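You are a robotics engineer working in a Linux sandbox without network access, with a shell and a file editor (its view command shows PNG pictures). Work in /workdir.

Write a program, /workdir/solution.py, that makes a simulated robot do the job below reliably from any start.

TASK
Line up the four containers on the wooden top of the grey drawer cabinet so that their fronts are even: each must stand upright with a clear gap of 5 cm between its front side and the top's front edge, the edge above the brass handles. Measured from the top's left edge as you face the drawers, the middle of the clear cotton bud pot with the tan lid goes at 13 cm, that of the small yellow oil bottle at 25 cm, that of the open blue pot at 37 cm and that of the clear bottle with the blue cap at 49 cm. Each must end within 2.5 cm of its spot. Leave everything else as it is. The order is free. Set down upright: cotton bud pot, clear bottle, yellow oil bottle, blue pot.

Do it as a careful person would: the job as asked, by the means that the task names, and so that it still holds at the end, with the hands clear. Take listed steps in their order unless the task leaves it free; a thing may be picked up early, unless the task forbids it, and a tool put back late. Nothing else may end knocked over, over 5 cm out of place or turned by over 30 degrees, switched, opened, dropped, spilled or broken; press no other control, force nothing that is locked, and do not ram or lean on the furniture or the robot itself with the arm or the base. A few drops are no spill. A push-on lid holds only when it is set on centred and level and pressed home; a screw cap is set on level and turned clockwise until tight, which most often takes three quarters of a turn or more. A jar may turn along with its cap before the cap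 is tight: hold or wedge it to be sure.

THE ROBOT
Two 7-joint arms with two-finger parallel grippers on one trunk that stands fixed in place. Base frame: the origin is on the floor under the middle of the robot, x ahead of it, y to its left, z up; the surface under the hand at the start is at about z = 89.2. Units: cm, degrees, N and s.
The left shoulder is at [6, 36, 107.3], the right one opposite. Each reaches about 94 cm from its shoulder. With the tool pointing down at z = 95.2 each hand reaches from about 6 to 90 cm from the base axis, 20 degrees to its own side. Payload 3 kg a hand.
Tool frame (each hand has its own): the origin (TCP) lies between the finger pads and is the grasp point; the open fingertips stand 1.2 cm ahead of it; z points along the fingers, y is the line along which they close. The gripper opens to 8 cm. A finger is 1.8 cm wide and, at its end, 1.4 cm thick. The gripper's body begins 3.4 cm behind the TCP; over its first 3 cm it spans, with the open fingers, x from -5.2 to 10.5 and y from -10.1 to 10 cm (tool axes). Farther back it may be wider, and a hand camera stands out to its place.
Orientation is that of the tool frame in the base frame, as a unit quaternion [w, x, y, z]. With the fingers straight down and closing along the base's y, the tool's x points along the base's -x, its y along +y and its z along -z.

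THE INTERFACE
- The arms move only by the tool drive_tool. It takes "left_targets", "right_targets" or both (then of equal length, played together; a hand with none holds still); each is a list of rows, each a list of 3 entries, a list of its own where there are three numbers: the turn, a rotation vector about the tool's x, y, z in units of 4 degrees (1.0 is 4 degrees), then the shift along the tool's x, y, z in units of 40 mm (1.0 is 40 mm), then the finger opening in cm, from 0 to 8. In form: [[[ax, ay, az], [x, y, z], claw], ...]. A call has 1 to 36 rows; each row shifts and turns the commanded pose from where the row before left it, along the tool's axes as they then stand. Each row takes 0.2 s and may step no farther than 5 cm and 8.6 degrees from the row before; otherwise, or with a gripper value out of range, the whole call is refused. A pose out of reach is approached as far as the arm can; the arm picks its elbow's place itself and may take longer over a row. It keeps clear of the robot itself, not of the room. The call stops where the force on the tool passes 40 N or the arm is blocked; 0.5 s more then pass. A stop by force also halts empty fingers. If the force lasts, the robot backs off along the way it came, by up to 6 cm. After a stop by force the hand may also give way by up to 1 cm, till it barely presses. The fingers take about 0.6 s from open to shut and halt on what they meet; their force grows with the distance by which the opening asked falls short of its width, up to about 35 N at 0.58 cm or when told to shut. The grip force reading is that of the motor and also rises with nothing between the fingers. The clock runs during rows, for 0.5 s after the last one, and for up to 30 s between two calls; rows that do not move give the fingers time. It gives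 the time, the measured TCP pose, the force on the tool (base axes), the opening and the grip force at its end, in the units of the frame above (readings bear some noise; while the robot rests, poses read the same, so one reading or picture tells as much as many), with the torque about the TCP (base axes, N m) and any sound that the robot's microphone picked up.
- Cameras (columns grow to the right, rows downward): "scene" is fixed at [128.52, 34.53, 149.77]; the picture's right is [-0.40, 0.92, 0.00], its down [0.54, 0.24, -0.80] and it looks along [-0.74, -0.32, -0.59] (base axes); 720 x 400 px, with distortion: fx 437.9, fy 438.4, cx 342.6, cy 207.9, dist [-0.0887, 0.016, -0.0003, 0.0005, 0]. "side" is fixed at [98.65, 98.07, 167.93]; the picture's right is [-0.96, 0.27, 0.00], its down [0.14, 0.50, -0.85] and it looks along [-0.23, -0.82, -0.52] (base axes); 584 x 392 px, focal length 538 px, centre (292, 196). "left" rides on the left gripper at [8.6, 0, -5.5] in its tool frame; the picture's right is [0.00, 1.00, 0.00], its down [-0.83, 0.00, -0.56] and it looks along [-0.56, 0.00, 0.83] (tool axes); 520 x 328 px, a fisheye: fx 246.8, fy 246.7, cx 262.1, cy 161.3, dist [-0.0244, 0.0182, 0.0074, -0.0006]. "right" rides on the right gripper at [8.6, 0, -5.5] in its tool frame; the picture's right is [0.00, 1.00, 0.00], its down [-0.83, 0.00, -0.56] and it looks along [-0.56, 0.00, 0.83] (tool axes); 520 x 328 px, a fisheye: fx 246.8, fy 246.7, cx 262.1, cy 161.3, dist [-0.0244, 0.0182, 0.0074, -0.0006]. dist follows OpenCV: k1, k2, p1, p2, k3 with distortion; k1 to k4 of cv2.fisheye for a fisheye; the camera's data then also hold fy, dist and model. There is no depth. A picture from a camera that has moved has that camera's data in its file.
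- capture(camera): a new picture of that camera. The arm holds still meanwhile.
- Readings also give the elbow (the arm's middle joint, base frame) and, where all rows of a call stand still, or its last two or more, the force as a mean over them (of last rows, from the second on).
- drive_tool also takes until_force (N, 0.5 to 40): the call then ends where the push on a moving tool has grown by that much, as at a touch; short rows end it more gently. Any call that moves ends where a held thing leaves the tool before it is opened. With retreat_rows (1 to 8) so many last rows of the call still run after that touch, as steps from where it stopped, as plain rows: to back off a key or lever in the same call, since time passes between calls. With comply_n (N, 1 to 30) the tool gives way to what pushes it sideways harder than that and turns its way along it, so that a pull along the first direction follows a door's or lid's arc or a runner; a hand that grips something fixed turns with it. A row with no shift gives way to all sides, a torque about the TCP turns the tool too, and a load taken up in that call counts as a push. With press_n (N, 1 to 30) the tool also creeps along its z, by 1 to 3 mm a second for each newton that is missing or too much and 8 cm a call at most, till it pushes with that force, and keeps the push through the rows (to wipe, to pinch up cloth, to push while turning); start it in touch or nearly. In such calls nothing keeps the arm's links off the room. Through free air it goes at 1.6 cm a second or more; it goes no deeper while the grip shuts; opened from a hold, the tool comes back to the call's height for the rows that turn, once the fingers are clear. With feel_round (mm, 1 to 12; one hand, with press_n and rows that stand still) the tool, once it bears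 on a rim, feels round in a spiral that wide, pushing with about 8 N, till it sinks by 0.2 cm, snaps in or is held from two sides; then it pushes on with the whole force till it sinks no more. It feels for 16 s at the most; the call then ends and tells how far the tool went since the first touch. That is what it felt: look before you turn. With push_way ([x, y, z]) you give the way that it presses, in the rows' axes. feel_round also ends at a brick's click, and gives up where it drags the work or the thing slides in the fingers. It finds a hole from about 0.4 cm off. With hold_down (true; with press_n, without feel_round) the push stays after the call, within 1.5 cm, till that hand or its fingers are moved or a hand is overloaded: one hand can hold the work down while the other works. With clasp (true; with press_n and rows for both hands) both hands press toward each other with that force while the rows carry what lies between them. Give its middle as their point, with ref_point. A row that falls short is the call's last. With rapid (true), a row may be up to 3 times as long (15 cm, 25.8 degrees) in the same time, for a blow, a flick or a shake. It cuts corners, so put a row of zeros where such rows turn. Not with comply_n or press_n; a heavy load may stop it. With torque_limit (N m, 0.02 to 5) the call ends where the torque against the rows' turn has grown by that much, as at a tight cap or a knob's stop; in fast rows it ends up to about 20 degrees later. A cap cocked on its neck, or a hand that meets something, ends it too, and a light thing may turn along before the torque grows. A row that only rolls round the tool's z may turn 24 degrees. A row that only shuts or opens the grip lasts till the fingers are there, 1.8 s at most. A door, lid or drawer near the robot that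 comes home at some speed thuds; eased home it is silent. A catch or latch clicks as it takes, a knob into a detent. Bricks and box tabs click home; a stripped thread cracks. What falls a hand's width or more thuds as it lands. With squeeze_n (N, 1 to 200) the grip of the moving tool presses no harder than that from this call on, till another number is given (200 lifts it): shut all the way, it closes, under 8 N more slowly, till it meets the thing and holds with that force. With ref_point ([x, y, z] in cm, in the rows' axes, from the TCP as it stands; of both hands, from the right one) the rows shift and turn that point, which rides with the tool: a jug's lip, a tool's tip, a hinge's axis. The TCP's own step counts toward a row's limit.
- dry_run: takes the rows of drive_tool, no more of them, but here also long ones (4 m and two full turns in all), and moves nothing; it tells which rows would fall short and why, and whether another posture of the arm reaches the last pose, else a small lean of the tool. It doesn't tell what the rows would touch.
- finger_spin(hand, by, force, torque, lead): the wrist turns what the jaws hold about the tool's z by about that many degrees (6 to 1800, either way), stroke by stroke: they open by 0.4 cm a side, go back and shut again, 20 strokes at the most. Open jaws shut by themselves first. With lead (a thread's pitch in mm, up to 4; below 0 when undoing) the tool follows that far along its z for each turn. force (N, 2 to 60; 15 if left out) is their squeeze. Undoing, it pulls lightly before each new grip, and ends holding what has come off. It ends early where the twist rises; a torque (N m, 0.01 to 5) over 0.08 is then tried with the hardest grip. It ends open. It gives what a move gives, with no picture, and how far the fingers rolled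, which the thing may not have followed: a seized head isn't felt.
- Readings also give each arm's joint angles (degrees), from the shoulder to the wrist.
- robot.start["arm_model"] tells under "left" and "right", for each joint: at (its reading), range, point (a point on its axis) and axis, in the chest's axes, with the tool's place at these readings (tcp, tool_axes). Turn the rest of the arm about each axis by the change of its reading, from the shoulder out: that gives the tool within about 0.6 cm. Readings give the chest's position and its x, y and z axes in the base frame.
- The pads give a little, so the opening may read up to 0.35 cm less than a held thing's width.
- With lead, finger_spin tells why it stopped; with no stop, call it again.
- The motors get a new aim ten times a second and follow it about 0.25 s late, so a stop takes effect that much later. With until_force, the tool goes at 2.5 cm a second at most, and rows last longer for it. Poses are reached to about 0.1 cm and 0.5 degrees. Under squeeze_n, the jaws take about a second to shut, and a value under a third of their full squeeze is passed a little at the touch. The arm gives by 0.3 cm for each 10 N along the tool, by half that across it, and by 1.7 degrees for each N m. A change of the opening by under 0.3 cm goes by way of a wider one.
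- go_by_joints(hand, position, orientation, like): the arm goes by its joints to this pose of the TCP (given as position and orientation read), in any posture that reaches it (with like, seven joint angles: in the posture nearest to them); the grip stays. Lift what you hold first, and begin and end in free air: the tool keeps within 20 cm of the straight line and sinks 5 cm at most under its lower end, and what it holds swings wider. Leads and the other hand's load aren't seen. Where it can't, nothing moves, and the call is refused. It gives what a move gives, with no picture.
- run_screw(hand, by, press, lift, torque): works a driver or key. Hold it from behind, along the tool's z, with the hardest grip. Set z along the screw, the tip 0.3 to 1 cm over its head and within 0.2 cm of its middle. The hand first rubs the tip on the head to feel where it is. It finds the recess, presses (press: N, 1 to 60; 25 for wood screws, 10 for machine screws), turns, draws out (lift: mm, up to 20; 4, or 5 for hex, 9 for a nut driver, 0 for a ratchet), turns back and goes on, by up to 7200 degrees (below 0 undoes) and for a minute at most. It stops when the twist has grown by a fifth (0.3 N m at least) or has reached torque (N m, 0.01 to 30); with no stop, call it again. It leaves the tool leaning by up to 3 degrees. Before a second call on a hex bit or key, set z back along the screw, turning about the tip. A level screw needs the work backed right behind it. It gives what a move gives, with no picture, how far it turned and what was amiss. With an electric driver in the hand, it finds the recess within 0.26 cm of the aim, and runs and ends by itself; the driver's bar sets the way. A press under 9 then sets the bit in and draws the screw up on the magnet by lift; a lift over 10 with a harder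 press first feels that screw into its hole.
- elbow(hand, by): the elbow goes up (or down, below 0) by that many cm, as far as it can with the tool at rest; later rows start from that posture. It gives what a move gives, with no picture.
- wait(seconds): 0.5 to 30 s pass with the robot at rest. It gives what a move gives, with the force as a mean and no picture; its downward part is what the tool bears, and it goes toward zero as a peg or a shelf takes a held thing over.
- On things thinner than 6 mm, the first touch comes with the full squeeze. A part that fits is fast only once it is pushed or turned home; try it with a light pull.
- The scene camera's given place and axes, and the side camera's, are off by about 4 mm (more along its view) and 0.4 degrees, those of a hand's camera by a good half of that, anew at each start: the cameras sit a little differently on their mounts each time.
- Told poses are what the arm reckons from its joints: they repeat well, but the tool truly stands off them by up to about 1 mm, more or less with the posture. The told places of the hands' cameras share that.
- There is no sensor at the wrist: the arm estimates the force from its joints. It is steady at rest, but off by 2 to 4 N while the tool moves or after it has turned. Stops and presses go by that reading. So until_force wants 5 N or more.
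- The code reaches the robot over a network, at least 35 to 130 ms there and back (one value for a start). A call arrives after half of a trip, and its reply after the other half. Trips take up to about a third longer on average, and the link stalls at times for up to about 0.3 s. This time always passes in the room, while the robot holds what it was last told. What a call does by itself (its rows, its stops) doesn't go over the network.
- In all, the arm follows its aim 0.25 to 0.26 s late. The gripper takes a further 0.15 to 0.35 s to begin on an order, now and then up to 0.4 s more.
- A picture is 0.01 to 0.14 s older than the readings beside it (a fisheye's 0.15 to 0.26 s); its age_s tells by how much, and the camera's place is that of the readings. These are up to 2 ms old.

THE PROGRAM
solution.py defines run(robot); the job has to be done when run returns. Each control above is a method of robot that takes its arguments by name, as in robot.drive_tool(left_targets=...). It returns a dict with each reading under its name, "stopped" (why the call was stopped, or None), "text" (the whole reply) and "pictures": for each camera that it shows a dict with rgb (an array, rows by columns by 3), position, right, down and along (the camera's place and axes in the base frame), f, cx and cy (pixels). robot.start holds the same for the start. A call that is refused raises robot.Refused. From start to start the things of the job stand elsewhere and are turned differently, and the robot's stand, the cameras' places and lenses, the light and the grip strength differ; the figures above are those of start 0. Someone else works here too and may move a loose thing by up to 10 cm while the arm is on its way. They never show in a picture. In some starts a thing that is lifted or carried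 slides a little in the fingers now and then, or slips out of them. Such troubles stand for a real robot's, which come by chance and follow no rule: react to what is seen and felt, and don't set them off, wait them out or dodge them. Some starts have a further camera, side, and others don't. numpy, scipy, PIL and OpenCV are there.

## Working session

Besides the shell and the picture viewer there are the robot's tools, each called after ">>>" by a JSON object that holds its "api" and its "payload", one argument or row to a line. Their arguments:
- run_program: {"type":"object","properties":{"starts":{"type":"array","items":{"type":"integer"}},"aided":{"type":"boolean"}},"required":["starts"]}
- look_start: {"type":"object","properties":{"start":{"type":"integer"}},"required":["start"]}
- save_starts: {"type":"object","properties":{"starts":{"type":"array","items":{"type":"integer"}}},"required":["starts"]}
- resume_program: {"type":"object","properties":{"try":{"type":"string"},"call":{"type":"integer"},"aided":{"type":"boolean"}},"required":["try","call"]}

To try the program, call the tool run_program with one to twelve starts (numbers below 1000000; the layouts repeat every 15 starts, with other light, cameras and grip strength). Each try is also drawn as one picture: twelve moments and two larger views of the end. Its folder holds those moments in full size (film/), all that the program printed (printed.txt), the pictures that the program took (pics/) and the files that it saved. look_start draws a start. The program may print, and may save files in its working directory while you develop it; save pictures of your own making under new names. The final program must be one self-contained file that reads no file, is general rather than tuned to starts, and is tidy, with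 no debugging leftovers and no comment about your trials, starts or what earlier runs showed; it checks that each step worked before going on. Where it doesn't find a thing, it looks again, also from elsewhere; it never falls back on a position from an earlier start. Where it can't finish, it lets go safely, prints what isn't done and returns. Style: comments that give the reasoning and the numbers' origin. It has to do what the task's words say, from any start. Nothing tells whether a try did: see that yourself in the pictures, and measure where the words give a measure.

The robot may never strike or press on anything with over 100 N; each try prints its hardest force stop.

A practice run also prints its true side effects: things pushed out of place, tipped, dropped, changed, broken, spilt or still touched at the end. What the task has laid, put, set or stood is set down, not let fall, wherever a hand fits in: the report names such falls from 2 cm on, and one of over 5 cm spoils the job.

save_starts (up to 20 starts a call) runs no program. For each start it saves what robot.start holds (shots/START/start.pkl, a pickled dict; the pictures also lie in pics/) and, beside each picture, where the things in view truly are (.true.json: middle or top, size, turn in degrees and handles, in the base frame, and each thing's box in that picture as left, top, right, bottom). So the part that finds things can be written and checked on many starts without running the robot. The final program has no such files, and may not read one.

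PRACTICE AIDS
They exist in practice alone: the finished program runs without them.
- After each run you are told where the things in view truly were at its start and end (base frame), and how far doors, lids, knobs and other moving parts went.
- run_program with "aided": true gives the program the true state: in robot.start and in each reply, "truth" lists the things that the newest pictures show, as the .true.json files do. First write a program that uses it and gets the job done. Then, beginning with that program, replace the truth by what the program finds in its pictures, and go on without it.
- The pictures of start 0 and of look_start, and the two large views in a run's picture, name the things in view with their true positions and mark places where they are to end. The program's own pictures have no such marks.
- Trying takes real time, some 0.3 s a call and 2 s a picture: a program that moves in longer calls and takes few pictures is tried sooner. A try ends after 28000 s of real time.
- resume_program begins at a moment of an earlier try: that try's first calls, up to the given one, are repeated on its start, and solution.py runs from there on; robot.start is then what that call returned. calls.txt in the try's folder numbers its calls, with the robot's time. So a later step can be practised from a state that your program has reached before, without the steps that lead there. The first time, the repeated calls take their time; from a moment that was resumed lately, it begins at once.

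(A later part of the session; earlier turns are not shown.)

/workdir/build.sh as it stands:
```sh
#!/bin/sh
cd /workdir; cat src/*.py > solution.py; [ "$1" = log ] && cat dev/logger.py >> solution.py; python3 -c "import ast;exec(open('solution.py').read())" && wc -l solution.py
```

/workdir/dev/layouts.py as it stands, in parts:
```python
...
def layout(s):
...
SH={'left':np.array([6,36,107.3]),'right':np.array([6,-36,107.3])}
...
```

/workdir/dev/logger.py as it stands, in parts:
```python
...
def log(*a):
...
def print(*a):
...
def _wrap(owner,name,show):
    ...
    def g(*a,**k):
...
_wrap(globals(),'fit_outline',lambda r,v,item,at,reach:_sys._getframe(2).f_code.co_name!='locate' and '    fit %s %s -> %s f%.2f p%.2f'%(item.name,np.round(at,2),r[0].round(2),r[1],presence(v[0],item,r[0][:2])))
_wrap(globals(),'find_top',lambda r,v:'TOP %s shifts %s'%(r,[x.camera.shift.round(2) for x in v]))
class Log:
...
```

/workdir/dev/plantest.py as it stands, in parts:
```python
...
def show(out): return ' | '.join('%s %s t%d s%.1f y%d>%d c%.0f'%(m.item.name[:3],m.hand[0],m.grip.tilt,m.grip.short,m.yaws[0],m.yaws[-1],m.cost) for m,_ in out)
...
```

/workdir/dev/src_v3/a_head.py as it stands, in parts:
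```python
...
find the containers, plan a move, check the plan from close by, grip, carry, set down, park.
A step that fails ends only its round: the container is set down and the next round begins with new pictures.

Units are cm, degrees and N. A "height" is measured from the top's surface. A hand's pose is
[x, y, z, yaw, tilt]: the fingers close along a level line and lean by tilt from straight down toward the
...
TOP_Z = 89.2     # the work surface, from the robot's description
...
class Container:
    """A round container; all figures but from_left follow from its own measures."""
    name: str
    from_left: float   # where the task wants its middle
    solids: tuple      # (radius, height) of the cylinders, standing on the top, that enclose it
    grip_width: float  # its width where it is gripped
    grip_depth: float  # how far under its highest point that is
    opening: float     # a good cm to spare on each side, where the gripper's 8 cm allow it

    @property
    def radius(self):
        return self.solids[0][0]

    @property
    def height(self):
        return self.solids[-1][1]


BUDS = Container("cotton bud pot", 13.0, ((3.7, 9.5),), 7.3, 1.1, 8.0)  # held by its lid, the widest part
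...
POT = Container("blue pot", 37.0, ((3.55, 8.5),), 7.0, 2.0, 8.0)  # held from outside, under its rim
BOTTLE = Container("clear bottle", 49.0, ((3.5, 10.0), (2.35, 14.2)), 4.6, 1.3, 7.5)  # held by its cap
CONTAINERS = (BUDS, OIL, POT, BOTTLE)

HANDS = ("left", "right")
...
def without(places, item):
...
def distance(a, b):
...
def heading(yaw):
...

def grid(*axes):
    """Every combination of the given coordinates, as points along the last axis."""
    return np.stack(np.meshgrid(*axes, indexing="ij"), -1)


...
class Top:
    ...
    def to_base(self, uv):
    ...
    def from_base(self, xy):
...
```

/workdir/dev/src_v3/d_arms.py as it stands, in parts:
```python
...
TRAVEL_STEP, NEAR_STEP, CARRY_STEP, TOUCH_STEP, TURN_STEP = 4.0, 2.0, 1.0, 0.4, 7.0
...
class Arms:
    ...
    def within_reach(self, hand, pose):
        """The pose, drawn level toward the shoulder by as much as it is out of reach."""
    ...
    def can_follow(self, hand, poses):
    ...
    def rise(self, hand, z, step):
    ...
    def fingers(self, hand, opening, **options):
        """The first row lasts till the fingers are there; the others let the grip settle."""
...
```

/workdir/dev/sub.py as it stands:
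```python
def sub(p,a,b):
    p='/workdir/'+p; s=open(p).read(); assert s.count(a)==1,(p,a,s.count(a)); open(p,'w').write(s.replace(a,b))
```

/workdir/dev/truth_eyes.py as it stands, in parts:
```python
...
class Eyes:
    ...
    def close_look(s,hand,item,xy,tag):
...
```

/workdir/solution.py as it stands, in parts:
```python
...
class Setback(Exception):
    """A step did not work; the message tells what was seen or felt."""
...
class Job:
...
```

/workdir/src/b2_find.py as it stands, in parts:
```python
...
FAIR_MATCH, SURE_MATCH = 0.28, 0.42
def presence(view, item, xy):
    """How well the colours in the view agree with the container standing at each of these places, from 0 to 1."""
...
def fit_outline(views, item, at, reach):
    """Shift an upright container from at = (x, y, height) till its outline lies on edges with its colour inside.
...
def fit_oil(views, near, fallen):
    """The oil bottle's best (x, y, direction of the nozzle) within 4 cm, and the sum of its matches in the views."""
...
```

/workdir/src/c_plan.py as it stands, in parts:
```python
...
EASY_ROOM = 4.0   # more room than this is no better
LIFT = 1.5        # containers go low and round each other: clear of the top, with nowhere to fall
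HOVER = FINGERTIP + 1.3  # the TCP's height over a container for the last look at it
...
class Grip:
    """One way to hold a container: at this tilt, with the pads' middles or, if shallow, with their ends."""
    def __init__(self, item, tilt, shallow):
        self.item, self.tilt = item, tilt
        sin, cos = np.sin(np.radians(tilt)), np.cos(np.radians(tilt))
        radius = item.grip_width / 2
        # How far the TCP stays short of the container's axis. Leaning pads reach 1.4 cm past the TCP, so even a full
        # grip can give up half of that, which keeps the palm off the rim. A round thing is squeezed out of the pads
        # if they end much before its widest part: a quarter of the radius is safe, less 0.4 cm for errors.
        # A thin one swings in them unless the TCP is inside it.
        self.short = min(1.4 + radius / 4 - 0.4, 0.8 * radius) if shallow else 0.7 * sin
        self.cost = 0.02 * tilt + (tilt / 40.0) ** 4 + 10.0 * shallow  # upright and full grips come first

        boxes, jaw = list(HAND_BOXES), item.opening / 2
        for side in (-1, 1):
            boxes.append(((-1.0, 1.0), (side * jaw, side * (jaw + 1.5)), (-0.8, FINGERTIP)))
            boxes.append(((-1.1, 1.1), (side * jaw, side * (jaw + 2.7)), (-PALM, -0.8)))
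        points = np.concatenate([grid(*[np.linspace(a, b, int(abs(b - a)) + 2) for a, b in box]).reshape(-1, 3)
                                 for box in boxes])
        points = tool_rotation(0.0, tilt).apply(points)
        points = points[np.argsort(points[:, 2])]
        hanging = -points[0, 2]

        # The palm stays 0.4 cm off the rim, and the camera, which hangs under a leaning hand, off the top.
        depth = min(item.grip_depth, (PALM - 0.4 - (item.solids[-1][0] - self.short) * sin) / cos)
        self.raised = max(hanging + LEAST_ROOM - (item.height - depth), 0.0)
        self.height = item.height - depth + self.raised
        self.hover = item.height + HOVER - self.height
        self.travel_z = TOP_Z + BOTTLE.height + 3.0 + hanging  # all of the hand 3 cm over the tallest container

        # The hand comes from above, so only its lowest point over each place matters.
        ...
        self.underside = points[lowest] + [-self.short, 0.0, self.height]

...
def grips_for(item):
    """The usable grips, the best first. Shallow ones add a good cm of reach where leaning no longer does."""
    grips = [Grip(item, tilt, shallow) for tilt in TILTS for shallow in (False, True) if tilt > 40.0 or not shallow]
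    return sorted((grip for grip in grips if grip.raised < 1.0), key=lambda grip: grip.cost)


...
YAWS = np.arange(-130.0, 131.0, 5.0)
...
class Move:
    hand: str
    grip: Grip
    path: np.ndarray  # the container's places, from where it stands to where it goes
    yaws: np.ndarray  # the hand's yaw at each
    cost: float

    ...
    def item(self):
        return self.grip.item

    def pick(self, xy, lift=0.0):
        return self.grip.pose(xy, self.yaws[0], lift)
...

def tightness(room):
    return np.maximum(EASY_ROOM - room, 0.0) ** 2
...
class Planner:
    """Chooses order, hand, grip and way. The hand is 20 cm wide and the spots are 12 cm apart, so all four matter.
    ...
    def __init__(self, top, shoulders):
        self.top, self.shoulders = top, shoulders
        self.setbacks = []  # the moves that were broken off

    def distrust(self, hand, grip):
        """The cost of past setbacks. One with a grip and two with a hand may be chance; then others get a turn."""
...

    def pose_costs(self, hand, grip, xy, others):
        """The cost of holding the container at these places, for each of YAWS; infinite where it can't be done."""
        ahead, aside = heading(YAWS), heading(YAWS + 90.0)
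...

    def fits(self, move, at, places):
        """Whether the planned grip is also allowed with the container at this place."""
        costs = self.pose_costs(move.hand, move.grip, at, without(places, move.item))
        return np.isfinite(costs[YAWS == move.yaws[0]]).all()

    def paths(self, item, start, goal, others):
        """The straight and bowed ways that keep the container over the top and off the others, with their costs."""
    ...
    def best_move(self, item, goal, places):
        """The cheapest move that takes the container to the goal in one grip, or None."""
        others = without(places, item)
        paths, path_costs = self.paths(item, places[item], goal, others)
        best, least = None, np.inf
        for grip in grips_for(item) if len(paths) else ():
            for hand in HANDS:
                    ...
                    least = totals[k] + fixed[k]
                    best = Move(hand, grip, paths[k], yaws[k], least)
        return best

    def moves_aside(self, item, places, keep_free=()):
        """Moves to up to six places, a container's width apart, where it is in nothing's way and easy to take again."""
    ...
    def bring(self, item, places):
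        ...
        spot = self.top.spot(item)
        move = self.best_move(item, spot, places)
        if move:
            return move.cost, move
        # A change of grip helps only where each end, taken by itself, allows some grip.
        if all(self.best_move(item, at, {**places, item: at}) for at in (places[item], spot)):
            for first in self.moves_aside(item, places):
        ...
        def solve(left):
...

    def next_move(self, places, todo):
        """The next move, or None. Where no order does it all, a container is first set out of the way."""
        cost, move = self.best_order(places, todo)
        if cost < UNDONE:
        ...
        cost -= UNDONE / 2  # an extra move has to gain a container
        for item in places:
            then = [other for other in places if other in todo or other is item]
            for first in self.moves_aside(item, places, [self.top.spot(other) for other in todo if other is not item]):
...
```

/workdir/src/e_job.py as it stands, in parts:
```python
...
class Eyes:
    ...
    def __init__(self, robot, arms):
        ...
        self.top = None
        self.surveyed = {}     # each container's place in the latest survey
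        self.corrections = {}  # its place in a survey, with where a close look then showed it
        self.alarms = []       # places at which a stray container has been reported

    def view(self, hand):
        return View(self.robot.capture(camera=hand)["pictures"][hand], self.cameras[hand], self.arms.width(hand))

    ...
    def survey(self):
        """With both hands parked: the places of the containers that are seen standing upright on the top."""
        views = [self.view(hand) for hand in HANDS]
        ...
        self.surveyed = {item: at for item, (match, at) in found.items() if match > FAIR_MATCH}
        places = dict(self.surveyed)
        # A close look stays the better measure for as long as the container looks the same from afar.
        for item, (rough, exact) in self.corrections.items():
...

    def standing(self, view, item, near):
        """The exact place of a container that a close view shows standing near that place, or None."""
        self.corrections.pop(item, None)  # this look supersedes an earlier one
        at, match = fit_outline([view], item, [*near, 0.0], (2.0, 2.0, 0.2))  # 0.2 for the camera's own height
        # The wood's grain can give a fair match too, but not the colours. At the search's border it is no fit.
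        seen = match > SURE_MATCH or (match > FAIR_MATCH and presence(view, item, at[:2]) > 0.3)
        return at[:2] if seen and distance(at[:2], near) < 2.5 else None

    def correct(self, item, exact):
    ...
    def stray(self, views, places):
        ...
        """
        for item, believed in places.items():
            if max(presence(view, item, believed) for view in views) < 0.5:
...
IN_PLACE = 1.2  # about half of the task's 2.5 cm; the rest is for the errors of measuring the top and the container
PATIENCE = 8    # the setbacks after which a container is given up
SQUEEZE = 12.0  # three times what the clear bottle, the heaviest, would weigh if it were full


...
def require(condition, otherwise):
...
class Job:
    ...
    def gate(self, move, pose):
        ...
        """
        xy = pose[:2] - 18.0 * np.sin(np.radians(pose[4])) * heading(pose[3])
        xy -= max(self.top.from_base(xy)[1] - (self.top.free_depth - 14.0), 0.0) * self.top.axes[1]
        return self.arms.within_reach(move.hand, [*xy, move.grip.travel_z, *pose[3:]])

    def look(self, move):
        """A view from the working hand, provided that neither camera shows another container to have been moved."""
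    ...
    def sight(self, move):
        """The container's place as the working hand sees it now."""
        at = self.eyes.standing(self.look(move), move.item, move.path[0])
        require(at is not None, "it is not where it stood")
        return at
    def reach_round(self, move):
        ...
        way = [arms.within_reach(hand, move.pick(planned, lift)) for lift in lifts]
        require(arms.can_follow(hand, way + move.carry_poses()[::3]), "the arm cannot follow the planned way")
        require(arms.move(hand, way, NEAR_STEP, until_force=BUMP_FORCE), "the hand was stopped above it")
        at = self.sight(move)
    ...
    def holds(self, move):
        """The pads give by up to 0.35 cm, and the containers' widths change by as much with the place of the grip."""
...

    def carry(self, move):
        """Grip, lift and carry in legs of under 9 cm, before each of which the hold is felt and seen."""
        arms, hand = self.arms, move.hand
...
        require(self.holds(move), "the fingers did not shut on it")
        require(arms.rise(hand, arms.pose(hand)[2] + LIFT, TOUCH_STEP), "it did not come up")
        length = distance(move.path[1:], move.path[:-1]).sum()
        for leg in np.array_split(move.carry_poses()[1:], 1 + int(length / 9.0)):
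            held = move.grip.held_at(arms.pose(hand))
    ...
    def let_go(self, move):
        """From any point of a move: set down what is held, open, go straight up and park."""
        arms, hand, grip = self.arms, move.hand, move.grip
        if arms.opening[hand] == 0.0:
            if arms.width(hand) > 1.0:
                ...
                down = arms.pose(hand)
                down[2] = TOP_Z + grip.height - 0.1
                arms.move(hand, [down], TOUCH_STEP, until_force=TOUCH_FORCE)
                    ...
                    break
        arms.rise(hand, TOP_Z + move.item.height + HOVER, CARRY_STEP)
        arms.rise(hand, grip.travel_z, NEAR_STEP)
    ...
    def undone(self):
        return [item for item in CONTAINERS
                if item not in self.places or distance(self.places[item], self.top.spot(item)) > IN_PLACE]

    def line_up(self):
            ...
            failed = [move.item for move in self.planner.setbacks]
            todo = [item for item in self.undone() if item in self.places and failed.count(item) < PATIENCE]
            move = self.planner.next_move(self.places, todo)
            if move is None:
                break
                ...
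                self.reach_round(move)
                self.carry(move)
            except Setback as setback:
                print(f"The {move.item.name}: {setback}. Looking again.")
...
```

View /workdir/dev/m1.png

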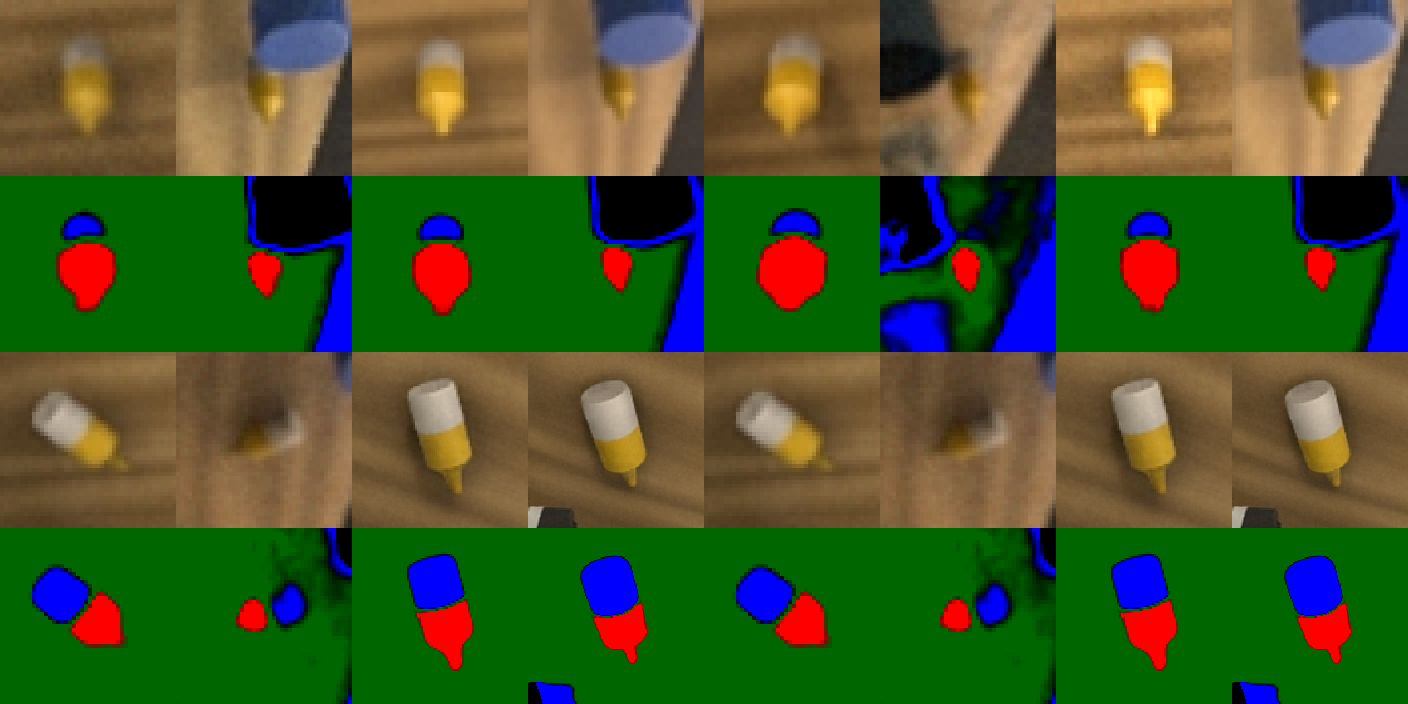

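```bash
cd /workdir/dev && python3 - <<'E'
from sub import sub
A,B,C,D,E='src/a_head.py','src/b2_find.py','src/c_plan.py','src/d_arms.py','src/e_job.py'
sub(A,'all figures but from_left follow','all figures but from_left follow')
sub(A,"where the gripper's 8 cm allow it\n","where the gripper's 8 cm allow it\n    squeeze: float     # 12 N are three times the weight of the clear bottle if it were full\n")
sub(A,'7.3, 1.1, 8.0)','7.3, 1.1, 8.0, 12.0)')
sub(A,'7.0, 2.0, 8.0)','7.0, 2.0, 8.0, 12.0)')
sub(A,'4.6, 1.3, 7.5)','4.6, 1.3, 7.5, 12.0)')
sub(A,'''OIL = Container("yellow oil bottle", 25.0, ((1.2, 4.3), (0.4, 6.0)), 2.4, 2.6, 5.0)  # held under its nozzle
''','')
sub(A,'''CONTAINERS = (BUDS, OIL, POT, BOTTLE)
''','''# The oil bottle tips easily, so it is held as low as the palm allows and with under 8 N, at which the jaws shut slowly.
OIL = Container("yellow oil bottle", 25.0, ((1.2, 4.3), (0.4, 6.0)), 2.4, 3.0, 5.0, 6.0)
FALLEN = Container("fallen oil bottle", 25.0, ((3.2, 2.4),), 2.4, 0.7, 5.0, 6.0)  # takes its place while it lies flat
CONTAINERS = (BUDS, OIL, POT, BOTTLE)
''')
sub(A,'''the next round begins with new pictures.
''','''the next round begins with new pictures.
If the narrow oil bottle has fallen over, a round or two stand it up again.
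''')
open('/workdir/'+B,'a').write('''

def find_fallen(views, near):
    """The oil bottle's (x, y, direction of the nozzle) if the views show it lying near this place, else None."""
    lying, match = fit_oil(views, near, fallen=True)
    _, upright_match = fit_oil(views, near, fallen=False)
    # A lying bottle gets 0.7 or more from one plain view, and anything grey beside a standing one up to 0.25.
    return lying if match > max(upright_match, 0.25) + 0.3 else None
''')

sub(C,'LIFT = 1.5 ','LIFT = 1.0 ')
sub(C,'self.cost = 0.02 * tilt +','self.cost = 0.02 * abs(tilt) +')
sub(C,'''    return sorted((grip for grip in grips if grip.raised < 1.0), key=lambda grip: grip.cost)
''','''    # A grip that is raised by more than the pads' 1.4 cm misses the part that it is meant for.
    return sorted((grip for grip in grips if grip.raised < 1.4), key=lambda grip: grip.cost)


# A hand that takes the fallen bottle leaning away from its nozzle, and then tilts by 90 degrees, holds it upright.
# The right angle is shared out so that neither the palm at first nor the camera at last meets the top.
RAISING, RAISED = Grip(FALLEN, -48.0, False), Grip(OIL, 42.0, False)
''')
sub(C,'self.raised =','self.excess =');sub(C,'+ self.raised','+ self.excess');sub(C,'grip.raised <','grip.excess <')
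sub(C,'''    # A grip that is raised by more than''','''    # A grip that is too high by more than''')
sub(C,'''        return self.grip.item

    def pick(''','''        return self.grip.item

    def pick(''')
sub(C,'''    grip: Grip
    path: np.ndarray  #''','''    grip: Grip
    last_grip: Grip   # the same, unless the move stands the container up
    path: np.ndarray  #''')
sub(C,'''def tightness(room):''','''class Swing(Move):
    """A move of the fallen bottle. It goes over the other containers, where the hand has room to turn and tilt."""

    def carry_poses(self):
        first, last = self.pick(self.path[0]), self.last_grip.pose(self.path[-1], self.yaws[-1], LIFT)
        return [np.array([*pose[:2], self.last_grip.travel_z, *pose[3:]]) for pose in (first, last)] + [last]


def tightness(room):''')
sub(C,'''        self.setbacks = []  # the moves that were broken off
''','''        # Places to put something down for a while, well inside the top's edges.
        self.free = top.to_base(grid(np.arange(6.0, top.width - 5.0, 3.0),
                                     np.arange(7.0, top.free_depth - 9.0, 3.0)).reshape(-1, 2))
        self.setbacks = []      # the moves that were broken off
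        self.nozzle_way = None  # the direction in which a fallen oil bottle points
''')
s=open('/workdir/'+C).read()
a=s.index('    def pose_costs'); b=s.index('    def fits')
body=s[a:b]; head,rest=body.split('"""\n',1)
head=head.replace('xy, others):','xy, others, yaws=YAWS):').replace('for each of YAWS','for each yaw')
rest=rest.replace('YAWS','yaws').replace('np.abs(yaws - np.degrees(np.arctan2(outward[..., 1], outward[..., 0])))','np.abs(wrapped(yaws - np.degrees(np.arctan2(outward[..., 1], outward[..., 0]))))')
open('/workdir/'+C,'w').write(s[:a]+head+'"""\n'+rest+s[b:])
sub(A,'def grid(*axes):','''def wrapped(angle):
    return (angle + 180.0) % 360.0 - 180.0


def grid(*axes):''')
sub(C,'''        costs = self.pose_costs(move.hand, move.grip, at, without(places, move.item))
        return np.isfinite(costs[YAWS == move.yaws[0]]).all()
''','''        return np.isfinite(self.pose_costs(move.hand, move.grip, at, without(places, move.item), move.yaws[:1])).all()
''')
sub(C,'Move(hand, grip, paths[k]','Move(hand, grip, grip, paths[k]')
sub(C,'''        others = without(places, item)
        free = self.top.to_base(grid(np.arange(6.0, self.top.width - 5.0, 3.0),
                                     np.arange(7.0, self.top.free_depth - 9.0, 3.0)).reshape(-1, 2))
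''','''        others, free = without(places, item), self.free
''')
sub(C,'''    def moves_aside(''','''    def best_swing(self, places):
        """The move that stands the fallen bottle up or, failing that, lays it down so that a hand can; or None."""
        at, others, spot = places[FALLEN], without(places, FALLEN), self.top.spot(OIL)
        ends = np.array([end for end in (spot, *self.free)
                         if all(distance(end, xy) > other.radius + FALLEN.radius + 2.0 for other, xy in others.items())])
        # Each option is the first grip, its yaw counted from the nozzle, the last grip and the cost of what is left.
        options = [(RAISING, 0.0, RAISED, np.sqrt(distance(ends, spot))[:, None])]
        for flip in (0.0, 180.0):
            raising = np.min([self.pose_costs(hand, RAISING, ends, others, YAWS + flip) for hand in HANDS], axis=0)
            # It must still be possible if the bottle comes to lie two steps of YAWS off.
            raising = ndimage.maximum_filter1d(raising, 5, axis=1)
            options += [(grip, flip, grip, 50.0 + 3.0 * raising) for grip in grips_for(FALLEN)]
        swings = []
        for hand in HANDS:
            for grip, flip, last_grip, left in options:
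                yaw = wrapped(self.nozzle_way + flip)
                costs = (grip.cost + self.distrust(hand, grip) + self.pose_costs(hand, grip, at, others, np.array([yaw]))
                         + self.pose_costs(hand, last_grip, ends, others) + left)
                end, k = np.unravel_index(np.argmin(costs), costs.shape)
                swings.append(Swing(hand, grip, last_grip, np.array([at, ends[end]]), np.array([yaw, YAWS[k]]), costs.min()))
        return min((swing for swing in swings if np.isfinite(swing.cost)), key=lambda swing: swing.cost, default=None)

    def moves_aside(''')
sub(C,'''        move = self.best_move(item, spot, places)
        if move:
            return move.cost, move
        # A change of grip helps only where each end, taken by itself, allows some grip.
        if all(self''','''        move = self.best_swing(places) if item is FALLEN else self.best_move(item, spot, places)
        if move:
            return move.cost, move
        # A change of grip helps only where each end, taken by itself, allows some grip.
        if item is not FALLEN and all(self''')
sub(C,'''    def next_move(self, places, todo):
        """The next move, or None. Where no order does it all, a container is first set out of the way."""
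''','''    def next_move(self, places, todo, nozzle_way=None):
        """The next move, or None. Where no order does it all, a container is first set out of the way."""
        self.nozzle_way = nozzle_way
        swing = FALLEN in todo and self.best_swing(places)
        if swing:  # at once, before the row closes in on it
            return swing
''')
sub(C,'''        for item in places:
            then =''','''        for item in without(places, FALLEN):
            then =''')

sub(E,'''        self.surveyed = {}     # each container's place in the latest survey
        self.corrections = {}  # its place in a survey, with where a close look then showed it
        self.alarms = []       # places at which a stray container has been reported
''','''        self.surveyed = {}      # each container's place in the latest survey
        self.corrections = {}   # its place in a survey, with where a close look then showed it
        self.alarms = []        # places at which a stray container has been reported
        self.surprises = []     # the close views since the latest survey that did not bear it out
        self.nozzle_way = None  # the direction in which the oil bottle points if it has fallen
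''')
sub(E,'the places of the containers that are seen standing upright on the top.','the places of the containers that are seen on the top.')
sub(E,'''        places = dict(self.surveyed)
''','''        # From one side, a bottle that lies with its foot toward the camera looks like a standing one, but not from two.
        fallen = find_fallen(views + self.surprises, found[OIL][1]) if found[OIL][0] else None
        self.surprises = []
        if fallen is not None:
            self.surveyed, self.nozzle_way = {**without(self.surveyed, OIL), FALLEN: fallen[:2]}, fallen[2]
        places = dict(self.surveyed)
''')
sub(E,'''    def standing(self, view, item, near):
        """The exact place of a container that a close view shows standing near that place, or None."""
        self.corrections.pop(item, None)  # this look supersedes an earlier one
        at, match = fit_outline([view], item, [*near, 0.0], (2.0, 2.0, 0.2))  # 0.2 for the camera's own height
        # The wood's grain can give a fair match too, but not the colours. At the search's border it is no fit.
        seen = match > SURE_MATCH or (match > FAIR_MATCH and presence(view, item, at[:2]) > 0.3)
        return at[:2] if seen and distance(at[:2], near) < 2.5 else None
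''','''    def close_look(self, view, item, near):
        """The exact place of a container that a close view shows near that place, and as surveyed, or None."""
        self.corrections.pop(item, None)  # this look supersedes an earlier one
        if item is FALLEN:
            at, match = fit_oil([view], near, fallen=True)
            seen = match > 0.6 and abs(wrapped(at[2] - self.nozzle_way)) < 20.0  # the jaws straighten that much
        else:
            at, match = fit_outline([view], item, [*near, 0.0], (2.0, 2.0, 0.2))  # 0.2 for the camera's own height
            # The wood's grain can give a fair match too, but not the colours.
            seen = match > SURE_MATCH or (match > FAIR_MATCH and presence(view, item, at[:2]) > 0.3)
            seen = seen and (item is not OIL or find_fallen([view], near) is None)
        if seen and distance(at[:2], near) < 2.5:  # at the search's border it is no fit
            return at[:2]
        self.surprises.append(view)
        return None
''')
sub(E,'''        for item, believed in places.items():''','''        for item, believed in without(places, FALLEN).items():''')
sub(E,'self.eyes.standing(self.look','self.eyes.close_look(self.look')
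sub(E,'"it is not where it stood"','"it is not where it was"')
sub(E,'''        require(arms.can_follow(hand, way + move.carry_poses()[::3]), "the arm cannot follow the planned way")
''','''        require(arms.can_follow(hand, way + self.carrying_way(move)), "the arm cannot follow the planned way")
''')
sub(E,'''    def look(self, move):''','''    def carrying_way(self, move):
        return [self.arms.within_reach(move.hand, pose) for pose in move.carry_poses()]

    def look(self, move):''')
sub(E,'''    def carry(self, move):
        """Grip, lift and carry in legs of under 9 cm, before each of which the hold is felt and seen."""
        arms, hand = self.arms, move.hand
        arms.fingers(hand, 0.0, squeeze_n=SQUEEZE)
        require(self.holds(move), "the fingers did not shut on it")
        require(arms.rise(hand, arms.pose(hand)[2] + LIFT, TOUCH_STEP), "it did not come up")
''','''    def take(self, move):
        arms, hand = self.arms, move.hand
        arms.fingers(hand, 0.0, squeeze_n=move.item.squeeze)
        require(self.holds(move), "the fingers did not shut on it")
        require(arms.rise(hand, arms.pose(hand)[2] + LIFT, TOUCH_STEP), "it did not come up")

    def swing(self, move):
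        for pose in self.carrying_way(move):
            require(self.holds(move), "it slid out of the fingers")
            require(self.arms.move(move.hand, [pose], NEAR_STEP), "the carry was stopped")

    def carry(self, move):
        """Carry in legs of under 9 cm, before each of which the hold is felt and seen."""
        arms, hand = self.arms, move.hand
''')
sub(E,'np.array_split(move.carry_poses()[1:]','np.array_split(self.carrying_way(move)[1:]')
sub(E,"SQUEEZE = 12.0  # three times what the clear bottle, the heaviest, would weigh if it were full\n","")
sub(E,'''        arms, hand, grip = self.arms, move.hand, move.grip
        if arms.opening''','''        arms, hand, grip = self.arms, move.hand, move.last_grip
        if arms.opening''')
sub(E,'down[2] = TOP_Z + grip.height - 0.1','down[2] = min(down[2], TOP_Z + grip.height - 0.1)')
sub(E,'TOP_Z + move.item.height + HOVER, CARRY_STEP','TOP_Z + grip.item.height + HOVER, CARRY_STEP')
sub(E,'''        return [item for item in CONTAINERS
                if item not in self.places or distance(self.places[item], self.top.spot(item)) > IN_PLACE]
''','''        return [item for item in CONTAINERS
                if item not in self.places or distance(self.places[item], self.top.spot(item)) > IN_PLACE]
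''')
sub(E,'''            todo = [item for item in self.undone() if item in self.places and failed.count(item) < PATIENCE]
            move = self.planner.next_move(self.places, todo)
''','''            todo = [item for item in (*self.undone(), FALLEN) if item in self.places and failed.count(item) < PATIENCE]
            move = self.planner.next_move(self.places, todo, self.eyes.nozzle_way)
''')
sub(E,'''                self.carry(move)
''','''                self.take(move)
                if move.item is FALLEN:
                    self.swing(move)
                else:
                    self.carry(move)
''')
sub(E,'np.sin(np.radians(pose[4])) * heading(pose[3])','np.sin(np.radians(max(pose[4], 0.0))) * heading(pose[3])')
sub(E,'[*xy, move.grip.travel_z, *pose[3:]]','[*xy, move.last_grip.travel_z, *pose[3:]]')
E
cd /workdir && ./build.sh && cat > dev/t_fall.py <<'E'
from plantest import *
seed=int(sys.argv[1]); rng=np.random.default_rng(seed); tot=bad=0
print([(g.tilt,round(g.short,2),round(g.height,2)) for g in (*grips_for(FALLEN),RAISING,RAISED,*grips_for(OIL))])
for s in range(seed%2,15,2):
    top,pl=layout(s); ok,out=solve(top,pl); m,places=[x for x in out if x[0].item is OIL][0]
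    for n in range(int(sys.argv[2])):
        way=rng.uniform(-180,180); k=rng.integers(31); P=Planner(top,SH); p={**without(places,OIL),FALLEN:m.path[k]+3.5*heading(way)}; o=[]; t0=time.time(); txt='%d k%d way%d L%.0f '%(s,k,way,distance(p[FALLEN],SH['left'][:2]))
        for _ in range(6):
            mv=P.next_move(p,[c for c in p if c is FALLEN or distance(p[c],top.spot(c))>.5],way)
            if not mv: break
            o.append((mv,0)); p.pop(mv.item); p[mv.last_grip.item]=mv.path[-1]
            if mv.item is FALLEN: way+=mv.yaws[-1]-mv.yaws[0]; txt+=str(top.from_base(mv.path[-1]).round())
            if OIL in p: break
        tot+=1; bad+=OIL not in p; print('ok  ' if OIL in p else 'FAIL',txt,show(o),'%.0fs'%(time.time()-t0),flush=True)
print(tot,bad)
E
cd dev; timeout 550 python3 t_fall.py 0 3 > /tmp/a.txt 2>&1 & timeout 550 python3 t_fall.py 1 3 > /tmp/b.txt 2>&1; wait; cat /tmp/a.txt; tail -n +2 /tmp/b.txt
```

```text
1225 solution.py
[(0.0, np.float64(0.0), np.float64(1.7)), (10.0, np.float64(0.12), np.float64(1.86)), (20.0, np.float64(0.24), np.float64(1.97)), (28.0, np.float64(0.33), np.float64(2.03)), (35.0, np.float64(0.4), np.float64(2.06)), (-48.0, np.float64(-0.52), np.float64(2.05)), (42.0, np.float64(0.47), np.float64(3.22)), (0.0, np.float64(0.0), 3.0), (10.0, np.float64(0.12), np.float64(3.0)), (20.0, np.float64(0.24), 3.0), (28.0, np.float64(0.33), 3.0), (35.0, np.float64(0.4), 3.0), (42.0, np.float64(0.47), np.float64(3.22)), (48.0, np.float64(0.52), np.float64(4.28)), (42.0, 0.96, np.float64(3.22)), (48.0, 0.96, np.float64(4.28))]
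ok   0 k15 way49 L78 [30.  7.][25.  6.] fal l t0 s0.0 y49>65 c76 | fal l t-48 s-0.5 y65>-35 c9 4s
ok   0 k8 way-165 L75 [30.  7.][25.  6.] blu r t10 s0.1 y20>20 c1 | fal l t0 s0.0 y14>-115 c72 | fal l t-48 s-0.5 y65>-35 c9 19s
ok   0 k5 way-174 L75 [30.  7.][25.  6.] blu r t10 s0.1 y20>20 c1 | fal l t0 s0.0 y5>-115 c73 | fal l t-48 s-0.5 y65>-35 c9 13s
ok   2 k25 way148 L67 [45.  7.][25.  6.] fal l t10 s0.1 y-31>-130 c55 | fal r t-48 s-0.5 y50>20 c4 1s
ok   2 k30 way38 L71 [45.  7.][25.  6.] fal l t0 s0.0 y38>55 c59 | fal r t-48 s-0.5 y55>20 c4 1s
ok   2 k22 way15 L74 [45.  7.][25.  6.] fal l t0 s0.0 y15>55 c61 | fal r t-48 s-0.5 y55>20 c4 1s
ok   4 k8 way156 L68 [36.  7.][25.  6.] fal l t10 s0.1 y-23>-130 c69 | fal l t-48 s-0.5 y49>-45 c10 1s
ok   4 k25 way-179 L63 [36.  7.][25.  6.] fal l t10 s0.1 y0>-130 c70 | fal l t-48 s-0.5 y50>-45 c10 1s
ok   4 k17 way128 L66 [36.  7.][25.  6.] fal l t10 s0.1 y-51>-130 c69 | fal l t-48 s-0.5 y50>-45 c10 1s
ok   6 k1 way82 L71 [33.  7.][45. 28.] fal r t0 s0.0 y82>-40 c88 | fal r t-48 s-0.5 y-40>40 c21 1s
ok   6 k2 way-116 L71 [39.  7.][30. 10.] fal l t0 s0.0 y63>-130 c83 | fal l t-48 s-0.5 y50>-40 c12 1s
ok   6 k26 way14 L66 [33.  7.][45. 28.] fal l t10 s0.1 y14>-45 c89 | fal r t-48 s-0.5 y-45>40 c20 1s
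ok   8 k14 way-72 L73 [33.  7.][25.  6.] fal l t35 s0.4 y-72>-45 c112 | fal r t-48 s-0.5 y-45>-10 c23 1s
ok   8 k13 way-169 L69 [39.  7.][25.  6.] fal l t0 s0.0 y10>-130 c86 | fal l t-48 s-0.5 y50>-20 c9 1s
ok   8 k0 way-135 L84 [30. 10.][25.  6.] blu r t0 s0.0 y-55>-30 c14 | fal r t10 s0.1 y44>130 c77 | fal r t-48 s-0.5 y-50>-10 c13 15s
ok   10 k20 way52 L72 [42.  7.][24. 10.] fal r t0 s0.0 y52>70 c59 | fal r t-48 s-0.5 y70>15 c8 1s
ok   10 k23 way41 L70 [42.  7.][24. 10.] fal r t0 s0.0 y41>70 c59 | fal r t-48 s-0.5 y70>15 c8 1s
ok   10 k11 way178 L75 [42.  7.][24. 10.] fal l t10 s0.1 y-1>-115 c65 | fal r t-48 s-0.5 y65>15 c8 1s
ok   12 k11 way173 L71 [45.  7.][25.  6.] fal l t20 s0.2 y-6>-100 c71 | fal r t-48 s-0.5 y80>20 c7 0s
ok   12 k21 way54 L74 [39.  7.][25.  6.] fal l t0 s0.0 y54>55 c80 | fal l t-48 s-0.5 y55>-10 c10 0s
ok   12 k21 way67 L73 [39.  7.][25.  6.] fal l t10 s0.1 y67>55 c88 | fal l t-48 s-0.5 y55>-10 c10 1s
ok   14 k12 way-131 L73 [48.  7.][25.  6.] fal l t0 s0.0 y48>-130 c64 | fal r t-48 s-0.5 y50>20 c5 1s
ok   14 k26 way79 L70 [51.  7.][25.  6.] fal r t20 s0.2 y79>55 c58 | fal r t-48 s-0.5 y55>20 c5 0s
ok   14 k16 way-68 L75 [48.  7.][25.  6.] fal l t0 s0.0 y-68>55 c58 | fal r t-48 s-0.5 y55>20 c5 1s
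24 0
ok   1 k23 way4 L71 [45.  7.][24. 10.] fal l t0 s0.0 y4>50 c56 | fal r t-48 s-0.5 y50>20 c6 2s
ok   1 k29 way-128 L64 [45.  7.][24. 10.] fal l t10 s0.1 y51>-130 c55 | fal r t-48 s-0.5 y50>20 c6 0s
ok   1 k7 way161 L73 [45.  7.][24. 10.] fal l t10 s0.1 y-18>-130 c54 | fal r t-48 s-0.5 y49>20 c6 1s
ok   3 k9 way-27 L78 [51.  7.][25.  6.] cot l t20 s0.2 y-10>-10 c1 | fal l t10 s0.1 y-27>45 c57 | fal r t-48 s-0.5 y45>45 c4 8s
ok   3 k7 way117 L72 [51.  7.][25.  6.] cot l t20 s0.2 y-10>-10 c1 | fal l t10 s0.1 y-62>-130 c57 | fal r t-48 s-0.5 y50>45 c4 7s
ok   3 k12 way17 L77 [51.  7.][25.  6.] fal r t28 s0.3 y17>45 c56 | fal r t-48 s-0.5 y45>45 c4 1s
ok   5 k26 way-170 L58 [45.  7.][30. 13.] fal l t10 s0.1 y9>-130 c53 | fal r t-48 s-0.5 y50>-10 c9 1s
ok   5 k23 way13 L65 [45.  7.][30. 13.] fal l t0 s0.0 y13>50 c60 | fal r t-48 s-0.5 y50>-10 c9 1s
ok   5 k14 way-61 L67 [39.  7.][25.  6.] fal l t35 s0.4 y-61>20 c99 | fal l t-48 s-0.5 y20>-60 c11 1s
ok   7 k24 way-70 L70 [45.  7.][25.  6.] fal l t0 s0.0 y-70>55 c58 | fal r t-48 s-0.5 y55>45 c4 1s
ok   7 k30 way-16 L73 [36.  7.][25.  6.] fal r t28 s0.3 y-16>35 c109 | fal l t-48 s-0.5 y35>-10 c16 1s
ok   7 k4 way-34 L81 [45.  7.][25.  6.] blu r t0 s0.0 y55>-40 c21 | fal r t0 s0.0 y-34>45 c54 | fal r t-48 s-0.5 y45>45 c4 33s
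ok   9 k15 way-106 L69 [45.  7.][24. 10.] fal l t20 s0.2 y73>-130 c59 | fal r t-48 s-0.5 y50>20 c6 1s
ok   9 k8 way90 L69 [45.  7.][24. 10.] fal l t20 s0.2 y-89>-130 c59 | fal r t-48 s-0.5 y50>20 c6 1s
ok   9 k15 way-79 L71 [36.  7.][25.  6.] fal l t35 s0.4 y-79>10 c73 | fal l t-48 s-0.5 y10>-45 c6 1s
ok   11 k15 way173 L66 [24.  7.][25.  6.] fal l t0 s0.0 y-6>-120 c69 | fal l t-48 s-0.5 y60>-45 c10 1s
ok   11 k2 way166 L77 [24.  7.][25.  6.] fal l t0 s0.0 y-13>-120 c69 | fal l t-48 s-0.5 y60>-45 c10 1s
ok   11 k22 way14 L69 [30.  7.][25.  6.] fal l t0 s0.0 y14>25 c64 | fal l t-48 s-0.5 y25>-45 c7 1s
ok   13 k22 way-80 L66 [45.  7.][24. 10.] fal l t0 s0.0 y-80>50 c56 | fal r t-48 s-0.5 y50>20 c6 1s
ok   13 k4 way169 L72 [45.  7.][24. 10.] fal l t20 s0.2 y-10>-130 c56 | fal r t-48 s-0.5 y50>20 c6 1s
ok   13 k9 way5 L73 [45.  7.][24. 10.] fal r t35 s0.4 y5>35 c73 | fal r t-48 s-0.5 y35>20 c6 1s
21 0
```

```bash
cd /workdir/dev && python3 - <<'E'
from sub import sub
C='src/c_plan.py'
s=open('/workdir/'+C).read()
a=s.index('    def best_swing'); b=s.index('    def moves_aside')
new='''    def best_swing(self, places):
        """The move that stands the fallen bottle up or, failing that, lays it down so that a hand can; or None."""
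        at, others, spot = places[FALLEN], without(places, FALLEN), self.top.spot(OIL)
        ends = np.array([spot, *self.free])
        for other, xy in others.items():
            ends = ends[distance(ends, xy) > other.radius + FALLEN.radius + 2.0]

        # An option is the first grip, its yaw counted from the nozzle, the last grip and the cost of what is then left.
        options = [(RAISING, 0.0, RAISED, np.sqrt(distance(ends, spot))[:, None])]
        rolling_off = tightness(self.top.from_base(ends)[:, 1:] - 7.0)
        for flip in (0.0, 180.0):
            raising = np.min([self.pose_costs(hand, RAISING, ends, others, YAWS + flip) for hand in HANDS], axis=0)
            raising = ndimage.maximum_filter1d(raising, 5, axis=1)  # it may come to lie two steps of YAWS off
            options += [(grip, flip, grip, 50.0 + 3.0 * raising + rolling_off) for grip in grips_for(FALLEN)]

        best, least = None, np.inf
        for hand in HANDS:
            for grip, flip, last_grip, left in options:
                yaw = wrapped(np.array([self.nozzle_way + flip]))
                costs = (grip.cost + self.distrust(hand, grip) + self.pose_costs(hand, grip, at, others, yaw)
                         + self.pose_costs(hand, last_grip, ends, others) + left)
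                end, k = np.unravel_index(np.argmin(costs), costs.shape)
                if costs[end, k] < least:
                    least = costs[end, k]
                    best = Swing(hand, grip, last_grip, np.array([at, ends[end]]), np.append(yaw, YAWS[k]), least)
        return best

'''
open('/workdir/'+C,'w').write(s[:a]+new+s[b:])
s=open('logger.py').read()
s=s.replace("_wrap(globals(),'find_top'","_wrap(globals(),'fit_oil',lambda r,v,near:'    oilfit n%d %s %.2f'%(len(v),r[0].round(2),r[1]))\n_wrap(globals(),'find_top'")
open('logger.py','w').write(s)
E
cat > force_knock.py <<'E'

_rng=np.random.default_rng(); _knocked=[0]; _early=_rng.random()<.4
def _knock(job,move,at,yaw):
    arms,hand=job.arms,move.hand; _knocked[0]=1; way=_rng.uniform(-180,180); d=heading(way); log('KNOCK',at.round(1),round(way))
    arms.rise(hand,TOP_Z+8.5,1.0); arms.fingers(hand,0.0,squeeze_n=10)
    P=lambda k,h:np.array([*(at+k*d-0.8*np.sin(np.radians(move.grip.tilt))*heading(yaw)),TOP_Z+h,yaw,move.grip.tilt])
    arms.move(hand,[P(-2.6,8.5),P(-2.6,5.9)],1.0); arms.move(hand,[P(1.6,5.9)],1.0); arms.rise(hand,TOP_Z+9,1.0); arms.fingers(hand,5.0)
    raise Setback('knocked')
_take,_carry=Job.take,Job.carry
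def _t(job,move):
    if move.item is OIL and not _knocked[0] and _early: _knock(job,move,move.path[0],move.yaws[0])
    _take(job,move)
def _c(job,move):
    _carry(job,move)
    if move.item is OIL and not _knocked[0]:
        job.arms.move(move.hand,[move.grip.pose(move.path[-1],move.yaws[-1])],.4); job.arms.fingers(move.hand,5.0); _knock(job,move,move.path[-1],move.yaws[-1])
Job.take,Job.carry=_t,_c
E
cd /workdir && ./build.sh log && cat dev/force_knock.py >> solution.py
```

```text
1282 solution.py
```

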